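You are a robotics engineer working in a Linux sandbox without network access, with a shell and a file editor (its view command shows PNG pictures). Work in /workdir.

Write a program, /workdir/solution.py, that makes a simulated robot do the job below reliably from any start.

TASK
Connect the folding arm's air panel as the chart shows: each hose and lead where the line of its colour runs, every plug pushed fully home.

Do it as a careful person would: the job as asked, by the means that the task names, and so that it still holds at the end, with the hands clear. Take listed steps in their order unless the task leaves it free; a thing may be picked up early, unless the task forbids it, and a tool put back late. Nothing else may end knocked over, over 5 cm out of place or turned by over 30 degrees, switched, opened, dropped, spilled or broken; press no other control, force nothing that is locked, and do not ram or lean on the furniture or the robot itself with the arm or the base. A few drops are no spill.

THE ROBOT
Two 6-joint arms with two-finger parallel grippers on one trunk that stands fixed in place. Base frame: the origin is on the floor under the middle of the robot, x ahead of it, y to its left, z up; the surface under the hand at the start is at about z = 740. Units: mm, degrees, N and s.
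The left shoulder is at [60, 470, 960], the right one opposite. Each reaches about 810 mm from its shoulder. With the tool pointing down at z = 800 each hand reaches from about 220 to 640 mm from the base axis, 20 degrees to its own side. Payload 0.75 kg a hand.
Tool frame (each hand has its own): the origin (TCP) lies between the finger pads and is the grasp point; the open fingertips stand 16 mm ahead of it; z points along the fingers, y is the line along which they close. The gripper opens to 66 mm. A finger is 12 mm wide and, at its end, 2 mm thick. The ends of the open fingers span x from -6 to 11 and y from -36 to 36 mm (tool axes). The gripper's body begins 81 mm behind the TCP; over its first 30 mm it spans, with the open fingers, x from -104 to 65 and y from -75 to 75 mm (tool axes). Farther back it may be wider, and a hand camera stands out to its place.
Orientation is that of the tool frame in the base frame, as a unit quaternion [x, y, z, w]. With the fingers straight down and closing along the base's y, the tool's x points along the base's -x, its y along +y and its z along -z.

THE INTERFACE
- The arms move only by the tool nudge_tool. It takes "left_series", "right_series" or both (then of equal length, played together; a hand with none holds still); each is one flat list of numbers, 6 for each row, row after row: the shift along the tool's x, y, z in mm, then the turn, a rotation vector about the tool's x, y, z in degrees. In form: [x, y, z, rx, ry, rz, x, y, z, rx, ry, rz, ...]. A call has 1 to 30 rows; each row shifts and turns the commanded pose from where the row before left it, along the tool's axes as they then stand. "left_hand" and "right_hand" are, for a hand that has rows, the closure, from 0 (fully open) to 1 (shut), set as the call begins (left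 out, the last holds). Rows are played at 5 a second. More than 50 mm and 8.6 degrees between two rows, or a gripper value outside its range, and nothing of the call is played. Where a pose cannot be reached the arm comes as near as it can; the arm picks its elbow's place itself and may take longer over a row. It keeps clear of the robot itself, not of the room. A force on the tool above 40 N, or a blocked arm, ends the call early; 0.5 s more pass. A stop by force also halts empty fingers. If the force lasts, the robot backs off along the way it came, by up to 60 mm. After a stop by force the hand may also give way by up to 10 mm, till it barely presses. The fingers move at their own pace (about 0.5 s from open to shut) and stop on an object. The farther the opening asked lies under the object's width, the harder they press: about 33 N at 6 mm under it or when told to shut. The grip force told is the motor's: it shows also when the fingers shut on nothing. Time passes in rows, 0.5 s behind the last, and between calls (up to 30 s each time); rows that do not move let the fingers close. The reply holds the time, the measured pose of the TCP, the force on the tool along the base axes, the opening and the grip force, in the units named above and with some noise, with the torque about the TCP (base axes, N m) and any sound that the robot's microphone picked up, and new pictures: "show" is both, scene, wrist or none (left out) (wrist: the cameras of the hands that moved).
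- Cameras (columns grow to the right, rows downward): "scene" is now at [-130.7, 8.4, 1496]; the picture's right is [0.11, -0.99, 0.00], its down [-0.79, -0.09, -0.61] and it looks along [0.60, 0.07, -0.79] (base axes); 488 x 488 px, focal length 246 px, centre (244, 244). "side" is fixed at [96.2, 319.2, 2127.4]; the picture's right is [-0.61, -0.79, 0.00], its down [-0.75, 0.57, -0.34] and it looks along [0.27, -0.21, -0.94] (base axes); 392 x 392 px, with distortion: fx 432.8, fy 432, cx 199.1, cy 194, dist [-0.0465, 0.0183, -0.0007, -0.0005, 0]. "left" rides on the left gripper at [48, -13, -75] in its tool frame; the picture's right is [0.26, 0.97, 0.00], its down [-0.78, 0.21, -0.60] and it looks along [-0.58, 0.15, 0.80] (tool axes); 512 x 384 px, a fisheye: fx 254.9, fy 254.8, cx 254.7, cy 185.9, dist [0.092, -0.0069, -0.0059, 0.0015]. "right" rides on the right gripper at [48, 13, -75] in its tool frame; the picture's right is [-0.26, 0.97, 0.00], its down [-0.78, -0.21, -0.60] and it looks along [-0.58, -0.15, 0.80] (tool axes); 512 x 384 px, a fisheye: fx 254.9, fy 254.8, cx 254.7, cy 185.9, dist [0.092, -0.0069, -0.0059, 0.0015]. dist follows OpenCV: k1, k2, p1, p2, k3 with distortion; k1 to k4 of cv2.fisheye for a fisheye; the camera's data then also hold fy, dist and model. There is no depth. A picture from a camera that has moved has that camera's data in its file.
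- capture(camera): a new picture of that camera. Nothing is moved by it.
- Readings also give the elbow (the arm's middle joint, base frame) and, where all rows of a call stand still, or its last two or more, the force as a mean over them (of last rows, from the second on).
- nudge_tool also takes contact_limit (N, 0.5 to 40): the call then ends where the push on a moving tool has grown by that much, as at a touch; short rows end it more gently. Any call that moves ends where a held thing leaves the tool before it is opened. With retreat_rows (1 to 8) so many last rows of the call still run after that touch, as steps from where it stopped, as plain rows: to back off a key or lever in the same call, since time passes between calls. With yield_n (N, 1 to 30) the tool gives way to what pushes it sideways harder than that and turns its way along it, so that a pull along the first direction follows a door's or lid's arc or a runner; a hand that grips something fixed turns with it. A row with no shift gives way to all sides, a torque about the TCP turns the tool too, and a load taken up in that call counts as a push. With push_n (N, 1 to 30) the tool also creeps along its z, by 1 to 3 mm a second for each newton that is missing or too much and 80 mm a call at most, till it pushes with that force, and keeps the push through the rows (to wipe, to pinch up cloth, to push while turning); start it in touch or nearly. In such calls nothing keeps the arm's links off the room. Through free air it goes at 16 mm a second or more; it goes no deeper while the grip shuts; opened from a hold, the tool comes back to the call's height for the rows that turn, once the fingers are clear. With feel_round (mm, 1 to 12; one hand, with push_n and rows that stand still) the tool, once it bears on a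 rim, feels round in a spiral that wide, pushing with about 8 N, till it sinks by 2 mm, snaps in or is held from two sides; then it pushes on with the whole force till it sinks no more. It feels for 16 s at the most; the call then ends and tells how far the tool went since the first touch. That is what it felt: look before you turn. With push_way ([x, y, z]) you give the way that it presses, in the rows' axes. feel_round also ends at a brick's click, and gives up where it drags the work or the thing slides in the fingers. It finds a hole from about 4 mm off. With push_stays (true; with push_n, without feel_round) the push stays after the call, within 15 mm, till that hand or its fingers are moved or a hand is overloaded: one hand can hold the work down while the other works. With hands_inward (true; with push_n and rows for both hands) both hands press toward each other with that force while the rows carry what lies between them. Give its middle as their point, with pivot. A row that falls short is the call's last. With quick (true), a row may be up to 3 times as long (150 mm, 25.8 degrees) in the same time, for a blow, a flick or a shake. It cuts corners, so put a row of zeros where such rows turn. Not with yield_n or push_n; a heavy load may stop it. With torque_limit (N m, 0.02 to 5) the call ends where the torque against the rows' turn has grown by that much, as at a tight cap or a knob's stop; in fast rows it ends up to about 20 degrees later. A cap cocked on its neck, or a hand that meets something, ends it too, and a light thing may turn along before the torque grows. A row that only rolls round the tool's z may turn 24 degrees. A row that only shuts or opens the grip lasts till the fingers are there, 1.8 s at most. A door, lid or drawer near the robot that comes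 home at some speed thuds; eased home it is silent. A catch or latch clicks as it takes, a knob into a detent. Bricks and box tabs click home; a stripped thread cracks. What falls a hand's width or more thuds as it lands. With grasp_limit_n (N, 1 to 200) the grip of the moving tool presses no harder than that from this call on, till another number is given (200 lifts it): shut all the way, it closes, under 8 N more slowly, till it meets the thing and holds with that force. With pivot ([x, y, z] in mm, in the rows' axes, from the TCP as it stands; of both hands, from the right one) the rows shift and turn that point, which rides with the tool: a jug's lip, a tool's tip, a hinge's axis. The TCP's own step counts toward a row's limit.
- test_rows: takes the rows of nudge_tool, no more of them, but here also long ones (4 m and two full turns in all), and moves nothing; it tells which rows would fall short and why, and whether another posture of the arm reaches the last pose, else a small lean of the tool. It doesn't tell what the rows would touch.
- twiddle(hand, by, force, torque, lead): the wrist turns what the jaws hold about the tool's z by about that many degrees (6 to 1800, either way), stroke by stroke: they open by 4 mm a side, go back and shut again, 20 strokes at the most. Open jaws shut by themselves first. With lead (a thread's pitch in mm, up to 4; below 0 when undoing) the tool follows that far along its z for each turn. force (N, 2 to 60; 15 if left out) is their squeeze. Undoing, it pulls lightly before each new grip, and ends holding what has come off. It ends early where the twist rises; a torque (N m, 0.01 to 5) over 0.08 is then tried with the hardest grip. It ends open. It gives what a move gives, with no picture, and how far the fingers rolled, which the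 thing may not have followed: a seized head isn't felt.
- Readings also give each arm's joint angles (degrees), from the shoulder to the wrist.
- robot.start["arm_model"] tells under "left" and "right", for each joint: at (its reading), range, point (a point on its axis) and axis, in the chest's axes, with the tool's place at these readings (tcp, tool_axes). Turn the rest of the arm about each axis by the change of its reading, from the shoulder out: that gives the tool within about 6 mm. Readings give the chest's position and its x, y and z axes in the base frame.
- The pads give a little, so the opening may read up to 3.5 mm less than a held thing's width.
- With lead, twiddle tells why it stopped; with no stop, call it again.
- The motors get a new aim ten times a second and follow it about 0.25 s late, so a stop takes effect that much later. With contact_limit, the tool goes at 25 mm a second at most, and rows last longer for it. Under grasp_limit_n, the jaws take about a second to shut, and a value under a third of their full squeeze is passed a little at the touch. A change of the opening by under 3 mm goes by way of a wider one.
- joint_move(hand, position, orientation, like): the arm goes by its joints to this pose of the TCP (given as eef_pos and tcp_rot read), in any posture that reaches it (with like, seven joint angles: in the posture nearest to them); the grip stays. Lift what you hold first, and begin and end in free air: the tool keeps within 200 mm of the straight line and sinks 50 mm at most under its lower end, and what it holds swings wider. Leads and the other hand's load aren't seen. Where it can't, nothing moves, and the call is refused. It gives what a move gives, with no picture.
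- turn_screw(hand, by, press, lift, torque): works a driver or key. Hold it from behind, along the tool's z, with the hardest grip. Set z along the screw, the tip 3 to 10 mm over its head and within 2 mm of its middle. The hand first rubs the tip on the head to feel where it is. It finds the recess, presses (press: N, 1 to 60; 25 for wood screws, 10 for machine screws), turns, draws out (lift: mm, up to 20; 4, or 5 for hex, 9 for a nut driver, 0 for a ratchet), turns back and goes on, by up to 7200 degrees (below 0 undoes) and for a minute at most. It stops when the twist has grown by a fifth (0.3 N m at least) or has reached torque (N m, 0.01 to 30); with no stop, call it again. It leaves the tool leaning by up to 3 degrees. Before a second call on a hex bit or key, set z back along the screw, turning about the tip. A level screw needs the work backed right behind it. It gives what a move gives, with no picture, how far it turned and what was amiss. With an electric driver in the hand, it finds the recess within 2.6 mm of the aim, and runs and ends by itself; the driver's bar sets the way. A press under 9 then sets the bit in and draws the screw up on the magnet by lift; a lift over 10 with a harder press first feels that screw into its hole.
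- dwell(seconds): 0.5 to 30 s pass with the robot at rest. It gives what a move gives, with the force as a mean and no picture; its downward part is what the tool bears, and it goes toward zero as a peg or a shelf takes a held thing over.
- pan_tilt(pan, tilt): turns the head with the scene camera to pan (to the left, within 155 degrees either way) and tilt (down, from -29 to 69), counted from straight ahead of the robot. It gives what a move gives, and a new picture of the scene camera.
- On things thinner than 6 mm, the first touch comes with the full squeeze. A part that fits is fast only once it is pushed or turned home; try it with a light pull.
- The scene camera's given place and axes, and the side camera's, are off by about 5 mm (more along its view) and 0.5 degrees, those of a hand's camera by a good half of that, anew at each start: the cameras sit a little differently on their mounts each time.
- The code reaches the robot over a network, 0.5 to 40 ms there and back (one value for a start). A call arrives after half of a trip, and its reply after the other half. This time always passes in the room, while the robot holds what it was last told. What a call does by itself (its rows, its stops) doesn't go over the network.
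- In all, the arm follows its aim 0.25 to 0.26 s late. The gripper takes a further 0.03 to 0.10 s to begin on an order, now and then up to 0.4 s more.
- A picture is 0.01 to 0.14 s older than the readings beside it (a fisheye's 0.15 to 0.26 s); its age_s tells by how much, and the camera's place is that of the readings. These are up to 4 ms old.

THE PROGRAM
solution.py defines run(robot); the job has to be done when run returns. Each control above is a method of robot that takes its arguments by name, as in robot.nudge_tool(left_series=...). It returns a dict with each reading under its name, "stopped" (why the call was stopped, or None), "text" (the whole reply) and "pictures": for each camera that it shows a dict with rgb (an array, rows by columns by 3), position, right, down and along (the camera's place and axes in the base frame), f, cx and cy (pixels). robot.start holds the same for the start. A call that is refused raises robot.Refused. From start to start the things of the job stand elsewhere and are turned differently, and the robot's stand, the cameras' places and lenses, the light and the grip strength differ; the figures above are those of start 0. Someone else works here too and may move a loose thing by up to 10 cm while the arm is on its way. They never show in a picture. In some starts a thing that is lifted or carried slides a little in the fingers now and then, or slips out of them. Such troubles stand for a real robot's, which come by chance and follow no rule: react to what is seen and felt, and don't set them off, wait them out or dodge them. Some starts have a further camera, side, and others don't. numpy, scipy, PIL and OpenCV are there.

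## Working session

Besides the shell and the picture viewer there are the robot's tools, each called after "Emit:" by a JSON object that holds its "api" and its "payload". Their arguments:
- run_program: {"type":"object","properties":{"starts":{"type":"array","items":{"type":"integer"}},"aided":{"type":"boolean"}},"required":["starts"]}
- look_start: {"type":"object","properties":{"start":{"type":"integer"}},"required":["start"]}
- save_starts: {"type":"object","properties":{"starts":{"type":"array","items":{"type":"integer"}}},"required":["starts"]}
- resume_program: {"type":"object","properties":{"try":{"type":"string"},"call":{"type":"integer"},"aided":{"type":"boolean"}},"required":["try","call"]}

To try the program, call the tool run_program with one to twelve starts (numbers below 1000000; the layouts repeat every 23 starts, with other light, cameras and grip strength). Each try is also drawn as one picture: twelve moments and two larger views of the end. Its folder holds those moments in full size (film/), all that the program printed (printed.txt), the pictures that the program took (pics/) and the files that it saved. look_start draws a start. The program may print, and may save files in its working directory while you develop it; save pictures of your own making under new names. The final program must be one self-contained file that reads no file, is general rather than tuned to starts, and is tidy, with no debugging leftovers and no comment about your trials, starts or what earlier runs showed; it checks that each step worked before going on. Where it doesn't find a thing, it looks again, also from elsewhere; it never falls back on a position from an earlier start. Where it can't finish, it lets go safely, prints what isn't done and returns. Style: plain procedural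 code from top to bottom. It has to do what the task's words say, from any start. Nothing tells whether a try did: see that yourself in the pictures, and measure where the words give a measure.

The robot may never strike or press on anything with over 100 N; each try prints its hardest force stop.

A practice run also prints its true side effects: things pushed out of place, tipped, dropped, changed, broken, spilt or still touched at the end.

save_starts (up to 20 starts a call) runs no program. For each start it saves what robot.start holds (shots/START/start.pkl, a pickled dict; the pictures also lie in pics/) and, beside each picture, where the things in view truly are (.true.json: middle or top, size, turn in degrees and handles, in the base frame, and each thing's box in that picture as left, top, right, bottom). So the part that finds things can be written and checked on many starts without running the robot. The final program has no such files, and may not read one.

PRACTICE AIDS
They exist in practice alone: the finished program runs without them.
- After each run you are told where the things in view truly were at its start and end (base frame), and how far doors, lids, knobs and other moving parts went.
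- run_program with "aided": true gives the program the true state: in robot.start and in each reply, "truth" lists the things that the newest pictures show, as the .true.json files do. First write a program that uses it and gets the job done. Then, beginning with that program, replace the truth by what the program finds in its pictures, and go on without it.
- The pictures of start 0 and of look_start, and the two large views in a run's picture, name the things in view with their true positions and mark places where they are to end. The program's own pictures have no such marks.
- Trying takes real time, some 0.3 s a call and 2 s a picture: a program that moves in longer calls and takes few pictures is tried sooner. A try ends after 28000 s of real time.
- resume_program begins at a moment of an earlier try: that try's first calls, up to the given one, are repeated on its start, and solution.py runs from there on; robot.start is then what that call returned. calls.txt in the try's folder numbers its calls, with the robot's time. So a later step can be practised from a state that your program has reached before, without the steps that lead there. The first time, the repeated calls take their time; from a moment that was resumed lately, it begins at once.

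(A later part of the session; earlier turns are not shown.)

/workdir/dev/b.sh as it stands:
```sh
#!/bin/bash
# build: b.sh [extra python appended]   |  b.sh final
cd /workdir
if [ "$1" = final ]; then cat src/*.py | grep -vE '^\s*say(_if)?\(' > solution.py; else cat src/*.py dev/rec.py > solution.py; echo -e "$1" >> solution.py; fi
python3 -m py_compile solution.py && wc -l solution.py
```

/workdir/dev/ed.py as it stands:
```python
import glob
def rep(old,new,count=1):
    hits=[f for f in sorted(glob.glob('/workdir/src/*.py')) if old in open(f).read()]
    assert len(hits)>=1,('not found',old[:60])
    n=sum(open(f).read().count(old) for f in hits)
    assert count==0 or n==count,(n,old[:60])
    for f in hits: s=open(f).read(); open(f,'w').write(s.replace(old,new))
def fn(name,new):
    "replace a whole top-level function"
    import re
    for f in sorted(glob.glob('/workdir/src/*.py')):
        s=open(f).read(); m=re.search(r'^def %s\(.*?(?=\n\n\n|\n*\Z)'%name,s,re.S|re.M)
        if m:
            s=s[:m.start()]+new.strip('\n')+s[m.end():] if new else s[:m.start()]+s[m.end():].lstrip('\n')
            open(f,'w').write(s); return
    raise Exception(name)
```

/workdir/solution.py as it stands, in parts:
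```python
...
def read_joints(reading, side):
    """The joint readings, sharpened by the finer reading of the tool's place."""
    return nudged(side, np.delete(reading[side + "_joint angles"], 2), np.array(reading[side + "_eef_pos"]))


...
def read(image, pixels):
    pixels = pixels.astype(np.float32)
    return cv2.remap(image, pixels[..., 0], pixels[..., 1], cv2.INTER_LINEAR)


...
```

View /workdir/v/s.png

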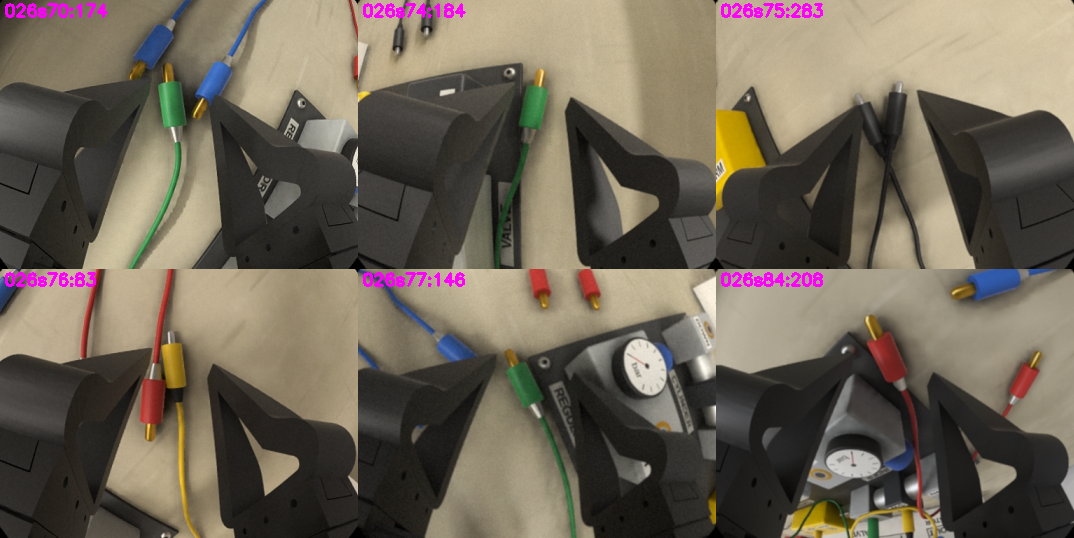

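```bash
cd /workdir/dev; cat > e.py <<'EOF'
from ed import *
fn('play','''
def play(job, side, rows, **options):
    """Play rows on one hand. Gives the reason of a stop, or None."""
    arm = job[side]
    order = {side + "_series": np.ravel(rows).tolist(), side + "_hand": float(1 - arm["width"] / 66)}
    try:
        reading = job["reading"] = job["robot"].nudge_tool(**order, **options)
    except job["robot"].Refused:
        stop = "refused"
    else:
        job["heard"] += str(reading.get("heard", ""))
        job["popped"] |= "pop" in str(reading.get("heard", ""))
        stop = reading["stopped"] or next((name for name in reading if "out of reach" in name), None)
    if stop:
        arm.update(aim=read_joints(job["reading"], side), sure=False)
    return stop
''')
EOF
python3 e.py; ./b.sh final; cd ..; python3 -m pyflakes solution.py 2>&1 | head; awk 'length>120{print NR": "length}' solution.py | tr '\n' ' '; python3 - <<'EOF'
import ast,re
s=open('/workdir/solution.py').read(); t=ast.parse(s)
names=[n.name for n in t.body if isinstance(n,ast.FunctionDef)]+[x.id for n in t.body if isinstance(n,ast.Assign) for tt in n.targets for x in ast.walk(tt) if isinstance(x,ast.Name)]
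print('unused',[n for n in names if len(re.findall(r'\b%s\b'%n,s))<2], 'dups',[n for n in set(names) if names.count(n)>1])
for f in ast.walk(t):
    if isinstance(f,ast.FunctionDef):
        st={x.id for x in ast.walk(f) if isinstance(x,ast.Name) and isinstance(x.ctx,ast.Store)}|{a.arg for a in f.args.args}
        ld={x.id for x in ast.walk(f) if isinstance(x,ast.Name) and isinstance(x.ctx,ast.Load)}
        if st-ld-{'_'}: print(f.name,'never read',st-ld-{'_'})
        if st&set(names): print(f.name,'shadows',st&set(names))
EOF
grep -nE "say|tplugs|truth|shown\(" solution.py; awk 'length>120' solution.py
```

```text
1502 solution.py
python3.13: No module named pyflakes
215: 124 405: 122 553: 129 590: 127 680: 121 716: 123 737: 126 920: 125 986: 125 1087: 142 1088: 132 1094: 134 1096: 125 1169: 128 1180: 128 1230: 122 1254: 122 1345: 122 1451: 122 1485: 123 unused [] dups []
forward shadows {'lift'}
inverse shadows {'lift'}
follow shadows {'missing'}
match_rings shadows {'merit'}
    return send(job, side, [job[side]["aim"] - np.degrees(slopes_of(side, joints(job, side)) @ lacking) / 1000 / STIFFNESS])
    parts = (flanks(-np.linspace(1.5, BARREL - 1.5, 12), np.full(12, radius)), rim(0, radius, 1, [8, 20, 34, 43, 52, 61]),
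    plug = refit_plug(view, guess, own_axes(axis), np.array([6, 4, 3 if raised else 1.5]), np.array([1, 12 if raised else 3, 8]))
    return [plug for k, plug in enumerate(plugs) if all(length(np.cross(middle_of(plug) - eye, ray)) > 12 for ray in rays[:k])]
        change = least_squares(lambda x: np.r_[np.ravel(project(moved_view(view, x), places[which]) - rings[ring]) / 0.3,
    boxes = cv2.boxFilter(yellow.astype(np.float32), -1, (31, 15)) - cv2.boxFilter(yellow.astype(np.float32), -1, (61, 45))
    gaps = np.maximum(near + slope * (z - TABLE_Z) - back, back - far), np.maximum(right_end - left, left - left_end), z - top
        light = np.log((read(view["image"], project(view, on_panel(job["panel"], back, left, TABLE_Z))) + 4) / view["table"])
    """What speaks against carrying a plug from a posture to places: the more the wrist turns, the more cable it winds up."""
            leaning_over = costs + grip_cost(job, side, places, LEANED) + min(endings[side, 29], endings[side, 37] + 2, endings[side, 45] + 3)
            for way, about, totals in (("lean", 0, leaning_over + turned / 90 + 3), ("leave", 0, leaving), ("leave", 180, leaving)):
                    cost = totals[best] + grip_cost(job, side, *there) + winding(side, inverse(side, *grip_pose(plug, style)), *there)
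    return dict(zip(("cost", "side", "style", "way", "via"), min(plans, key=lambda plan: plan[0])), plug=plug, socket=socket)
    near = find_plugs(view, plug["colour"], lambda points, eye: possible(points, eye) & (length(points - middle_of(plug)) < 28))
    plug = grounded(refit_plug(view, plug, own_axes(plug["axis"]), np.array([6, 6, 4]), np.array([1, 6, 12])), view["position"])
    place = view["position"] + view["axes"] @ better["axes"].T @ (socket_place(job["panel"], socket) - better["position"])
        stop = stop or send(job, side, [aim + inverse(side, face + twist @ (place - face), twist @ axes) - q]) or is_out()
    """All that is known as the work goes on. "plugged" tells, for each socket with a plug in it, whether that snapped."""
        deliver(job, side, held, socket, {"colour": colour, "face": open_place(job, socket, 170), "axis": direction(0.0)})
    return [f"the {colour} plug in {name}" for colour in WIRING for name in WIRING[colour] if not job["plugged"].get(name)]
```

```bash
cd /workdir; ls; ls dev dev/src 2>/dev/null; cat dev/b.sh; cat dev/ed.py; awk 'length>120 {print FILENAME": "FNR": "length}' solution.py
```

```text
__pycache__
dev
old
pics
runs
shots
solution.py
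src
start0
v
dev:
a1.py
a2.py
a3.py
b.sh
ba0.py
cal.py
cal2.py
cam.py
col.py
crop.py
e.py
e1.py
ed.py
ex1.py
ex2.py
ex3.py
ex4.py
ex5.py
ex6.py
exl.py
exlib.py
fitrod.py
fitrod2.py
fitrod3.py
jm.py
lay.py
mkheld.py
mklay.py
mkloose.py
mv.py
p.sh
pan.py
pl.py
ps.sh
q.sh
r.sh
rec.py
rod.py
s.sh
s1.py
s2.py
s3.py
strat.py
t1.py
t10.py
t11.py
t12.py
t13.py
t14.py
t15.py
t16.py
t17.py
t18.py
t19.py
t2.py
t20.py
t21.py
t22.py
t23.py
t24.py
t25.py
t26.py
t27.py
t28.py
t3.py
t30.py
t31.py
t32.py
t33.py
t34.py
t35.py
t36.py
t37.py
t38.py
t39.py
t4.py
t40.py
t41.py
t42.py
t43.py
t44.py
t45.py
t46.py
t47.py
t48.py
t5.py
t6.py
t7.py
t8.py
t9.py
tools.py
top.py
view.py
w.sh
world.py
x1.py
x2.py
x3.py
zoom.py
#!/bin/bash
# build: b.sh [extra python appended]   |  b.sh final
cd /workdir
if [ "$1" = final ]; then cat src/*.py | grep -vE '^\s*say(_if)?\(' > solution.py; else cat src/*.py dev/rec.py > solution.py; echo -e "$1" >> solution.py; fi
python3 -m py_compile solution.py && wc -l solution.py
import glob
def rep(old,new,count=1):
    hits=[f for f in sorted(glob.glob('/workdir/src/*.py')) if old in open(f).read()]
    assert len(hits)>=1,('not found',old[:60])
    n=sum(open(f).read().count(old) for f in hits)
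    assert count==0 or n==count,(n,old[:60])
    for f in hits: s=open(f).read(); open(f,'w').write(s.replace(old,new))
def fn(name,new):
    "replace a whole top-level function"
    import re
    for f in sorted(glob.glob('/workdir/src/*.py')):
        s=open(f).read(); m=re.search(r'^def %s\(.*?(?=\n\n\n|\n*\Z)'%name,s,re.S|re.M)
        if m:
            s=s[:m.start()]+new.strip('\n')+s[m.end():] if new else s[:m.start()]+s[m.end():].lstrip('\n')
            open(f,'w').write(s); return
    raise Exception(name)
solution.py: 215: 124
solution.py: 405: 122
solution.py: 553: 129
solution.py: 590: 127
solution.py: 680: 121
solution.py: 716: 123
solution.py: 737: 126
solution.py: 920: 125
solution.py: 986: 125
solution.py: 1087: 142
solution.py: 1088: 132
solution.py: 1094: 134
solution.py: 1096: 125
solution.py: 1169: 128
solution.py: 1180: 128
solution.py: 1230: 122
solution.py: 1254: 122
solution.py: 1345: 122
solution.py: 1451: 122
solution.py: 1485: 123
```

```bash
cd /workdir; sed -n 1,520p solution.py
```

```text
"""Connect the folding arm's air panel: both plugs of five hoses and leads, each pushed home in its socket.

The hands' cameras first measure the panel and, by its sockets, the errors of the arms. Each plug is then gripped
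aslant, rolled upright and pushed into its socket. A plug that no arm can take that way is first laid down anew.
"""
import cv2
import numpy as np
from scipy import ndimage
from scipy.optimize import least_squares
from scipy.spatial.transform import Rotation

# The lines of the chart, in an order of work in which no plug stands in the hand's way.
WIRING = {"yellow": ("SW", "HOME"), "green": ("B", "UP"), "red": ("DOWN", "A"), "black": ("COIL", "ARM"),
          "blue": ("OUT", "P")}
# For each socket, the heading toward free table, and that of a hand from which a cable bends that way.
OPEN_SIDE = {"SW": (82, 10), "HOME": (-100, -10), "B": (160, 100), "UP": (90, 10), "DOWN": (105, 10), "A": (170, 100),
             "COIL": (-100, -10), "ARM": (-90, -10), "OUT": (125, 10), "P": (170, 100)}
UP = np.array([0.0, 0.0, 1.0])
LEVEL = np.array([1.0, 1.0, 0.0])
TABLE_Z = 740.0


# ---------------------------------------------------------------- geometry

def length(v):
    return np.linalg.norm(v, axis=-1)


def unit(v):
    return v / (length(v)[..., None] + 1e-12)


def turn(axis, degrees):
    i, j = {"x": (1, 2), "y": (2, 0), "z": (0, 1)}[axis]
    angle = np.radians(degrees)
    matrix = np.zeros(np.shape(angle) + (3, 3)) + np.eye(3)
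    matrix[..., i, i] = matrix[..., j, j] = np.cos(angle)
    matrix[..., j, i], matrix[..., i, j] = np.sin(angle), -np.sin(angle)
    return matrix


def spin(vector):
    return Rotation.from_rotvec(vector, degrees=True).as_matrix()


def spin_of(matrix):
    return Rotation.from_matrix(matrix).as_rotvec(degrees=True)


def bearing(v):
    return np.degrees(np.arctan2(v[..., 1], v[..., 0]))


def rise_of(v):
    return np.degrees(np.arctan2(v[..., 2], length(v[..., :2])))


def direction(heading, rise=0.0):
    return (turn("z", heading) @ turn("y", -rise))[..., 0]


def leaning(heading, lean):
    """Tool axes for fingers that point down and lean toward a heading, with the camera below them."""
    return turn("z", heading) @ turn("y", 180 - lean)


def lattice(*ticks):
    return [a.ravel() for a in np.meshgrid(*ticks, indexing="ij")]


# ---------------------------------------------------------------- arms

SIGN = {"left": -1, "right": 1}
UPPER_ARM, FOREARM, HAND = np.array([59.55, 0.0, 300.0]), 300.0, 199.7
TOOL_AT_ZERO = turn("y", 90)
# What is used of each joint's range: clear of the stops, of the stretched elbow and of the straight wrist.
JOINT_RANGE = np.array([[-120, -90, 28, -168, 14, -168], [120, 65, 165, 168, 119, 168]])
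PARKED = np.array([0.0, -15.0, 118.0, 0.0, 77.0, 0.0])
LEARNING = np.array([0.4, 0.7, 0.6, 0.3, 0.4, 0.3])
# N m for each degree by which a joint lags behind its aim.
STIFFNESS = np.array([3.0, 4.0, 5.0, 1.3, 3.0, 0.8])


def shoulder(side):
    return np.array([60.0, -470.0 * SIGN[side], 960.0])


def forward(side, q):
    waist, lift, elbow, roll, pitch, twist = np.moveaxis(q, -1, 0)
    upper = turn("z", SIGN[side] * waist) @ turn("y", lift)
    fore = upper @ turn("y", elbow - 90)
    axes = fore @ turn("x", SIGN[side] * roll) @ turn("y", pitch) @ turn("x", SIGN[side] * twist) @ TOOL_AT_ZERO
    return shoulder(side) + upper @ UPPER_ARM + FOREARM * fore[..., 0] + HAND * axes[..., 2], axes


def inverse(side, place, axes):
    """Joint angles for tool poses. Out of reach, the arm comes out stretched."""
    wrist = place - HAND * axes[..., 2] - shoulder(side)
    upper = length(UPPER_ARM)
    span = np.clip(length(wrist), 50, upper + FOREARM - 0.01)
    upper_rise = rise_of(wrist) + np.degrees(np.arccos((upper**2 + span**2 - FOREARM**2) / (2 * upper * span)))
    fore_rise = rise_of(wrist) - np.degrees(np.arccos((FOREARM**2 + span**2 - upper**2) / (2 * FOREARM * span)))
    lift = rise_of(UPPER_ARM) - upper_rise
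    m = turn("y", fore_rise) @ turn("z", -bearing(wrist)) @ axes @ TOOL_AT_ZERO.T
    roll = np.degrees(np.arctan2(m[..., 1, 0], -m[..., 2, 0]))
    pitch = np.degrees(np.arccos(np.clip(m[..., 0, 0], -1, 1)))
    twist = np.degrees(np.arctan2(m[..., 0, 1], m[..., 0, 2]))
    s = SIGN[side]
    return np.stack([s * bearing(wrist), lift, 90 - fore_rise - lift, s * roll, pitch, s * twist], -1)


def strain(q):
    """How awkward postures are: near 0 in the middle of the joints' ranges, infinite outside them."""
    margin = np.minimum(q - JOINT_RANGE[0], JOINT_RANGE[1] - q)
    return np.where(margin.min(-1) > 0, 3 * np.exp(-np.abs(margin) / 10).sum(-1), np.inf)


def slopes_of(side, q):
    """How far the tool goes for a degree of each joint."""
    return (forward(side, q + 0.01 * np.eye(6))[0] - forward(side, q)[0]) / 0.01


def nudged(side, q, place, count=6):
    """The posture near q that brings the tool to a place close by, with only its first joints."""
    slopes = slopes_of(side, q)[:count]
    change = slopes @ np.linalg.solve(slopes.T @ slopes + 2 * np.eye(3), place - forward(side, q)[0])
    return q + np.pad(change, (0, 6 - count))


def read_joints(reading, side):
    """The joint readings, sharpened by the finer reading of the tool's place."""
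    return nudged(side, np.delete(reading[side + "_joint angles"], 2), np.array(reading[side + "_eef_pos"]))


def joints(job, side):
    """The true joint angles: the readings with the offsets that the calibration found."""
    return read_joints(job["reading"], side) + job[side]["offset"]


def tool(job, side):
    return forward(side, joints(job, side))


def opening(job, side):
    return job["reading"][side + "_opening"]


def play(job, side, rows, **options):
    """Play rows on one hand. Gives the reason of a stop, or None."""
    arm = job[side]
    order = {side + "_series": np.ravel(rows).tolist(), side + "_hand": float(1 - arm["width"] / 66)}
    try:
        reading = job["reading"] = job["robot"].nudge_tool(**order, **options)
    except job["robot"].Refused:
        stop = "refused"
    else:
        job["heard"] += str(reading.get("heard", ""))
        job["popped"] |= "pop" in str(reading.get("heard", ""))
        stop = reading["stopped"] or next((name for name in reading if "out of reach" in name), None)
    if stop:
        arm.update(aim=read_joints(job["reading"], side), sure=False)
    return stop


def send(job, side, aims, still=1):
    """Play aims for the joint readings as rows of the tool."""
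    postures = [job[side]["aim"]]
    for aim in aims + aims[-1:] * still:
        (p0, r0), (p1, r1) = forward(side, postures[-1]), forward(side, aim)
        parts = int(max(length(p1 - p0) / 42, length(spin_of(r0.T @ r1)) / 7.6,
                        np.abs(aim - postures[-1]).max() / 8)) + 1
        postures += list(np.linspace(postures[-1], aim, parts + 1)[1:])
    places, axes = forward(side, np.array(postures))
    rows = [np.r_[(places[k + 1] - places[k]) @ axes[k], spin_of(axes[k].T @ axes[k + 1])]
            for k in range(len(postures) - 1)]
    for first in range(0, len(rows), 30):
        job[side]["aim"] = postures[:first + 31][-1]
        stop = play(job, side, rows[first:first + 30])
        if stop:
            return stop
    return None


def leads(job, side, q):
    """How far the aim must lie from a posture to overcome weight and friction: for falling and for growing angles."""
    place, axes = forward(side, q)
    reach = length((place - HAND * axes[:, 2] - shoulder(side)) * LEVEL)
    return job[side]["learnt"] + [[-0.17, -0.75 - reach / 330, -0.8, -0.3, -0.4, -0.3],
                                  [0.17, -0.2, 0.1, 0.3, 0.1, 0.3]]


def follow(job, side, path, learn=False, push=0):
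    """Move through postures. With learn, the leads are corrected by what is missing at the end. With push, the soft
    joints are then wound up so that the tool bears straight down with so many newtons."""
    arm = job[side]
    last = joints(job, side)
    lead = np.clip(arm["aim"] + arm["offset"] - last, *leads(job, side, last))
    way, aims = np.zeros(6), []
    for q in path:
        moving = np.abs(q - last) > 0.04
        way, last = np.where(moving, np.sign(q - last), way), np.where(moving, q, last)
        aims.append(q + np.select([way < 0, way > 0], leads(job, side, q), lead) - arm["offset"])
    if push:
        aims.append(aims[-1] - push * np.degrees(slopes_of(side, last)[:, 2]) / 1000 / STIFFNESS)
    stop = send(job, side, aims)
    if learn and not stop:
        missing = np.clip(path[-1] - joints(job, side), -0.6, 0.6)
        arm["learnt"] = np.clip(arm["learnt"] + LEARNING * missing * [way < 0, way > 0], -0.9, 0.9)
    return stop


def bear_down(job, side, force):
    """Wind up the soft joints by what the motors lack to press straight down with so many newtons."""
    lacking = force * UP - job["reading"][side + "_contact_force"]
    return send(job, side, [job[side]["aim"] - np.degrees(slopes_of(side, joints(job, side)) @ lacking) / 1000 / STIFFNESS])


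def slide(job, side, place, axes, step=16, **options):
    """Move the tool along a straight line."""
    q, (p0, r0) = joints(job, side), tool(job, side)
    swing = spin_of(r0.T @ axes)
    count = int(max(length(place - p0) / step, length(swing) / 6)) + 1
    shares = np.linspace(0, 1, count + 1)[1:, None]
    path = inverse(side, p0 + shares * (place - p0), r0 @ spin(shares * swing))
    if np.abs(np.diff(np.vstack([q, path]), axis=0)).max() > 40:
        return "out of reach"
    return follow(job, side, list(path), **options)


def settle(job, side, place, axes, within):
    """Bring the tool to a pose in free air, correcting it till it is so near."""
    for _ in range(3):
        stop = slide(job, side, place, axes, learn=True)
        if stop or length(tool(job, side)[0] - place) < within:
            break
    return stop


def lift(job, side, height):
    place, axes = tool(job, side)
    return slide(job, side, place + height * UP, axes, step=22)


def grip(job, side, width, **options):
    """Set the fingers' opening. A finger that sticks on the table stops the call, and is free after that."""
    job[side]["width"] = width
    for _ in range(4):
        if not play(job, side, np.zeros((3, 6)), **options):
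            return


def take_aim(job, side, q):
    """Go to a posture in free air by the joints, after which the arm's aim is known exactly. Tells whether it could."""
    aim = q - job[side]["offset"] + leads(job, side, q).mean(0)
    place, axes = forward(side, aim)
    try:
        job["reading"] = job["robot"].joint_move(hand=side, position=place.tolist(), like=np.insert(aim, 2, 0).tolist(),
                                                 orientation=Rotation.from_matrix(axes).as_quat().tolist())
    except job["robot"].Refused:
        return False
    job[side].update(aim=aim, sure=not job["reading"]["stopped"])
    return True


# ---------------------------------------------------------------- cameras

# Tints beside that of the table: log(red / green), log(blue / green).
TINT = {"red": (0.95, 0.03), "green": (-0.7, -0.35), "blue": (-0.54, 0.69), "yellow": (0.12, -0.95),
        "brass": (0.25, -0.8)}


def view_of(picture):
    u, _, v = np.linalg.svd(np.array([picture["right"], picture["down"], picture["along"]], float).T)
    return dict(picture, axes=u @ v, position=np.array(picture["position"], float),
                image=np.asarray(picture["rgb"], np.float32))


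def true_view(side, view, q, offset, mount):
    """A hand camera's view as it truly is, for so much offset of the joints and of its mount."""
    (p0, p1), (r0, r1) = forward(side, np.array([q, q + offset]))
    return dict(view, position=p1 + r1 @ ((view["position"] - p0) @ r0 + mount[:3]),
                axes=r1 @ spin(mount[3:]) @ r0.T @ view["axes"])


def moved_view(view, change):
    return dict(view, position=view["position"] + change[:3], axes=spin(change[3:]) @ view["axes"])


def look(job, side):
    arm = job[side]
    given = view_of(job["robot"].capture(camera=side)["pictures"][side])
    q = read_joints(job["reading"], side)
    view = true_view(side, given, q, arm["offset"], arm["mount"])
    view["taken"] = side, {key: value for key, value in given.items() if key not in ("image", "rgb")}, q
    view["table"] = arm["table"] = table_colour(view, arm["table"])
    return view


def lens(view, angle):
    k, a2 = view["dist"], angle * angle
    return 1 + a2 * (k[0] + a2 * (k[1] + a2 * (k[2] + a2 * k[3])))


def project(view, points):
    p = (points - view["position"]) @ view["axes"]
    if view.get("model") == "fisheye":
        off = np.hypot(p[..., 0], p[..., 1]) + 1e-9
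        angle = np.minimum(np.arctan2(off, p[..., 2]), 1.5)
        scale = angle * lens(view, angle) / off
    else:
        scale = 1 / np.maximum(p[..., 2], 1e-3)
    return np.stack([view["cx"] + view["f"] * scale * p[..., 0],
                     view["cy"] + view.get("fy", view["f"]) * scale * p[..., 1]], -1)


def sight(view, pixels):
    """Directions in which pixels of a hand's camera look."""
    xy = (np.asarray(pixels, float) - [view["cx"], view["cy"]]) / [view["f"], view["fy"]]
    off = length(xy)[..., None] + 1e-9
    angle = off
    for _ in range(10):
        angle = off / lens(view, angle)
    return np.concatenate([xy / off * np.sin(angle), np.cos(angle)], -1) @ view["axes"].T


def read(image, pixels):
    pixels = pixels.astype(np.float32)
    return cv2.remap(image, pixels[..., 0], pixels[..., 1], cv2.INTER_LINEAR)


def in_picture(view, pixels, margin=3):
    height, width = view["image"].shape[:2]
    return np.all((pixels > margin) & (pixels < np.array([width, height]) - 1 - margin), axis=-1)


def level_grid(centre, reach, step):
    """Points of a level square: rows run along x, columns along y."""
    ticks = np.arange(-int(reach / step), int(reach / step) + 1) * step
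    x, y = np.meshgrid(ticks, ticks, indexing="ij")
    return centre + np.stack([x, y, 0 * x], -1)


def table_colour(view, otherwise):
    """The colour of the lit table, against which all other colours are judged."""
    pixels = project(view, level_grid(np.array([480.0, 0, TABLE_Z]), 600, 6)[65:140])
    colours = read(view["image"], pixels)[in_picture(view, pixels, 20)] + 4
    tint = np.log(colours / colours[:, 1:2])
    colours = colours[(np.abs(tint[:, 0] - 0.07) < 0.2) & (np.abs(tint[:, 2] + 0.22) < 0.17) & (colours[:, 1] > 80)]
    if len(colours) < 200:
        return otherwise
    return np.median(colours[colours[:, 1] >= 0.7 * np.percentile(colours[:, 1], 80)], axis=0)


def likeness(view, colour):
    """For each pixel, from 0 to 1, how well it matches a colour."""
    if colour not in view:
        light = np.log((cv2.GaussianBlur(view["image"], (0, 0), 0.7) + 4) / view["table"])
        a, b = light[..., 0] - light[..., 1], light[..., 2] - light[..., 1]
        if colour == "black":
            strength, purity = (1.5 * (b - a) - light[..., 2] - 0.65) / 0.55, (0.45 - np.hypot(a, b - 0.15)) / 0.15
        else:
            ta, tb = np.array(TINT[colour]) / np.sum(np.square(TINT[colour]))
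            along, across = a * ta + b * tb, np.abs(a * tb - b * ta)
            strength, purity = (along - 0.2) / 0.4, (0.2 + 0.4 * along - across) / 0.15
        view[colour] = np.float32(np.clip(strength, 0, 1) * np.clip(purity, 0, 1))
    return view[colour]


# ---------------------------------------------------------------- plugs
# A plug is given by its colour, the middle of its barrel's front face and its axis, which points along the pin.

BARREL, TAIL = 28.0, 10.0
HOSE = {"radius": 7.42, "pin": 14.0, "shank": 3.45, "tip": 2.3}
LEAD = {"radius": 6.42, "pin": 9.3, "shank": 2.65, "tip": 1.1}
ON_BARREL = 40
KIND = {"red": HOSE, "green": HOSE, "blue": HOSE, "yellow": LEAD, "black": LEAD}


def middle_of(plug):
    return plug["face"] - BARREL / 2 * plug["axis"]


def outline(eye, face, axis, kind):
    """Points on the outline of plugs as seen from a place, and the outward direction at each. The first lie on the
    barrel, the others on the tail and the tip of the pin."""
    face, axis = face[..., None, :], axis[..., None, :]
    height = np.sum((eye - face) * axis, -1, keepdims=True)
    toward = eye - face - height * axis
    distance, toward = length(toward)[..., None], unit(toward)
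    across = np.cross(axis, toward)

    def flanks(places, radii):
        cos = np.minimum(np.tile(radii, 2)[:, None] / distance, 0.9)
        normals = cos * toward + np.repeat([-1, 1], len(places))[:, None] * np.sqrt(1 - cos**2) * across
        return face + np.tile(places, 2)[:, None] * axis + np.tile(radii, 2)[:, None] * normals, normals

    def rim(place, radius, way, angles):
        angles = np.radians(np.r_[angles, np.negative(angles)])[:, None]
        far_side = np.clip(way * (height - place) / distance / 0.03, -1, 1)
        points = face + place * axis + radius * (np.sin(angles) * across - far_side * np.cos(angles) * toward)
        normals = unit(np.cross(points - eye, np.cross(points - face, axis)))
        return points, way * normals * np.sign(np.sum(normals * axis, -1, keepdims=True))

    radius, on_tail = kind["radius"], np.array([2.5, 5, 7.5])
    parts = (flanks(-np.linspace(1.5, BARREL - 1.5, 12), np.full(12, radius)), rim(0, radius, 1, [8, 20, 34, 43, 52, 61]),
             rim(0.25 - BARREL, radius, -1, [45, 55]), flanks(-BARREL - on_tail, 4.78 - 0.175 * on_tail),
             flanks(kind["pin"] * np.array([0.45, 0.65]), np.full(2, kind["shank"])),
             rim(-BARREL - TAIL, 3.0, -1, [10, 28]), rim(kind["pin"], kind["tip"], 1, [10, 35]))
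    return (np.concatenate(part, -2) for part in zip(*parts))


def cover(view, colour, faces, axes, gap):
    """For many guessed poses: how much the colour fills the barrel and ends within a gap of its outline."""
    points, normals = (part[:, :ON_BARREL] for part in outline(view["position"], faces, axes, KIND[colour]))
    inside, outside = (read(likeness(view, colour), project(view, points + k * normals)) for k in (-gap, gap))
    return (inside - outside).mean(-1)


def find_edges(view, colour, face, axis, reach):
    """Near each point of a barrel's outline, the pixel at which its colour ends."""
    points, normals = outline(view["position"], face, axis, KIND[colour])
    pixels = project(view, points)
    outward = unit(project(view, points + 0.1 * normals) - pixels)
    steps = np.arange(-reach - 2.5, reach + 2.6, 0.25)
    line = pixels[:, None] + steps[:, None] * outward[:, None]
    profile = np.mean([read(view["image"], line + k * outward[:, None, ::-1] * [1, -1]) for k in (-1, 0, 1)], axis=0)
    match = read(likeness(view, colour), line)
    drop = match[:, :-20] - match[:, 20:]
    drop[ON_BARREL * (reach > 1.5):] = 1
    slope = length(ndimage.gaussian_filter1d(profile, 2.8, axis=1, order=1))[:, 10:-10]
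    best = np.argmax(np.sqrt(slope) * drop * np.exp(-0.5 * (steps[10:-10] / reach)**2), axis=1)
    rows, light = np.arange(len(points)), profile**2
    share = np.einsum("nsc,nc->ns", light, unit(light[rows, best + 18] - light[rows, best + 2]))
    rise = ndimage.gaussian_filter1d(share, 2.8, axis=1, order=1)[:, 10:-10]
    for _ in range(5):
        best = np.clip(best, 1, rise.shape[1] - 2)
        before, top, after = (rise[rows, best + k] for k in (-1, 0, 1))
        offset = steps[10:-10][best] + 0.125 * (after - before) / np.maximum(2 * top - before - after, 1e-6)
        found = (top >= np.maximum(before, after)) & (slope[rows, best] > 1) & (drop[rows, best] > 0.35)
        best = best + np.argmax([before, top, after], axis=0) - 1
    return pixels + offset[:, None] * outward, outward, found & in_picture(view, pixels)


def fit_plug(view, colour, face, axis, doubt, reaches=(4, 3, 2, 1.5, 1, 1)):
    """Fit a plug's outline to a picture, seeking its edges within fewer and fewer pixels. doubt(face, axis) gives the
    misfit with what is known besides. The plug's share is the part of its outline that the picture confirms."""
    for reach in reaches:
        spots, outward, found = find_edges(view, colour, face, axis, reach)
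        tilts = np.linalg.svd(axis[None])[2][1:] / 20
        changes = np.vstack([np.zeros(5), 0.01 * np.eye(5)])
        axes = unit(axis + changes[:, 3:] @ tilts)
        faces = face + changes[:, :3] + BARREL / 2 * (axes - axis)
        points, _ = outline(view["position"], faces, axes, KIND[colour])
        gaps = np.sum((project(view, points) - spots) * outward, -1)[:, found]
        misfits = np.hstack([gaps / 0.25, [doubt(*pose) for pose in zip(faces, axes)], changes / 3])
        slopes, change, slack = (misfits[1:] - misfits[0]) / 0.01, np.zeros(5), 0.2 + reach**2 / 14
        weights = np.ones(misfits.shape[1])
        for loose in (4, 3, 2, 1.5, 1, 1, 1):
            gap = 0.25 * (misfits[0] + change @ slopes)[:found.sum()]
            weights[:found.sum()] = 1 / (1 + (gap / slack / loose)**2)
            change = -np.linalg.solve(slopes * weights @ slopes.T, slopes * weights @ misfits[0])
        turned = unit(axis + change[3:] @ tilts)
        face, axis = face + change[:3] + BARREL / 2 * (turned - axis), turned
    return {"colour": colour, "face": face, "axis": axis, "share": np.sum(np.exp(-(gap / 2 / slack)**2)) / len(found)}


def refit_plug(view, plug, axes, shifts, turns):
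    """Find a plug again that may have shifted along the given axes and turned about them by up to so much."""
    ticks = [np.linspace(-most, most, 2 * int(most / step) + 1) * (most >= step)
             for most, step in zip(np.r_[shifts, turns], [2, 2, 2, 8, 8, 8])]
    tries = np.array(lattice(*ticks)).T
    pointers = spin(tries[:, 3:] @ axes.T) @ plug["axis"]
    faces = middle_of(plug) + tries[:, :3] @ axes.T + BARREL / 2 * pointers
    best = np.argmax(cover(view, plug["colour"], faces, pointers, 1.3) - 0.03 * length(tries / np.r_[shifts, turns]))

    def doubt(face, axis):
        shifted, turned = face - BARREL / 2 * axis - middle_of(plug), np.degrees(np.cross(plug["axis"], axis))
        return 2 * np.r_[shifted @ axes / shifts, turned @ axes / turns]

    return fit_plug(view, plug["colour"], faces[best], pointers[best], doubt)


def pointing(view, colour, face, axis):
    """Evidence, from -2 to 2, that the pin is at the front of a guessed pose and the cable at its rear."""
    across = unit(np.cross(axis, face - view["position"]))

    def along(name, distances, spread):
        points = face + np.multiply.outer(distances, axis)[:, None] + np.multiply.outer(spread, across)
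        return read(likeness(view, name), project(view, points)).max(1).mean()

    near, far, spread = np.array([4.0, 6, 8]), TAIL + np.array([5.0, 8, 11, 14]), np.arange(-3.0, 4.0)
    if KIND[colour] is HOSE:
        mark = along("brass", near + 3, [-1, 1]) - along("brass", -BARREL - near - 3, [-1, 1])
    else:
        mark = along("black", -BARREL - near, [-1, 1]) - along("black", near + 1, [0])
    return mark + along(colour, -BARREL - far, spread) - along(colour, far, spread)


def own_axes(axis):
    """Axes along a lying plug, across it and above it."""
    return turn("z", bearing(axis)) @ turn("y", -rise_of(axis))


def resting_height(plug):
    """The height of a plug's middle where it touches the table with its barrel or its pin."""
    kind = KIND[plug["colour"]]
    return TABLE_Z + max(kind["radius"], kind["tip"] - (BARREL / 2 + kind["pin"]) * plug["axis"][2])


def at_height(plug, eye, z):
    """A plug brought to a height along the line of sight."""
    ray = eye - middle_of(plug)
    return dict(plug, face=plug["face"] + ray * (z - middle_of(plug)[2]) / ray[2])


def with_rise(plug, rise):
    axis = direction(bearing(plug["axis"]), rise)
    return dict(plug, axis=axis, face=middle_of(plug) + BARREL / 2 * axis)
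```

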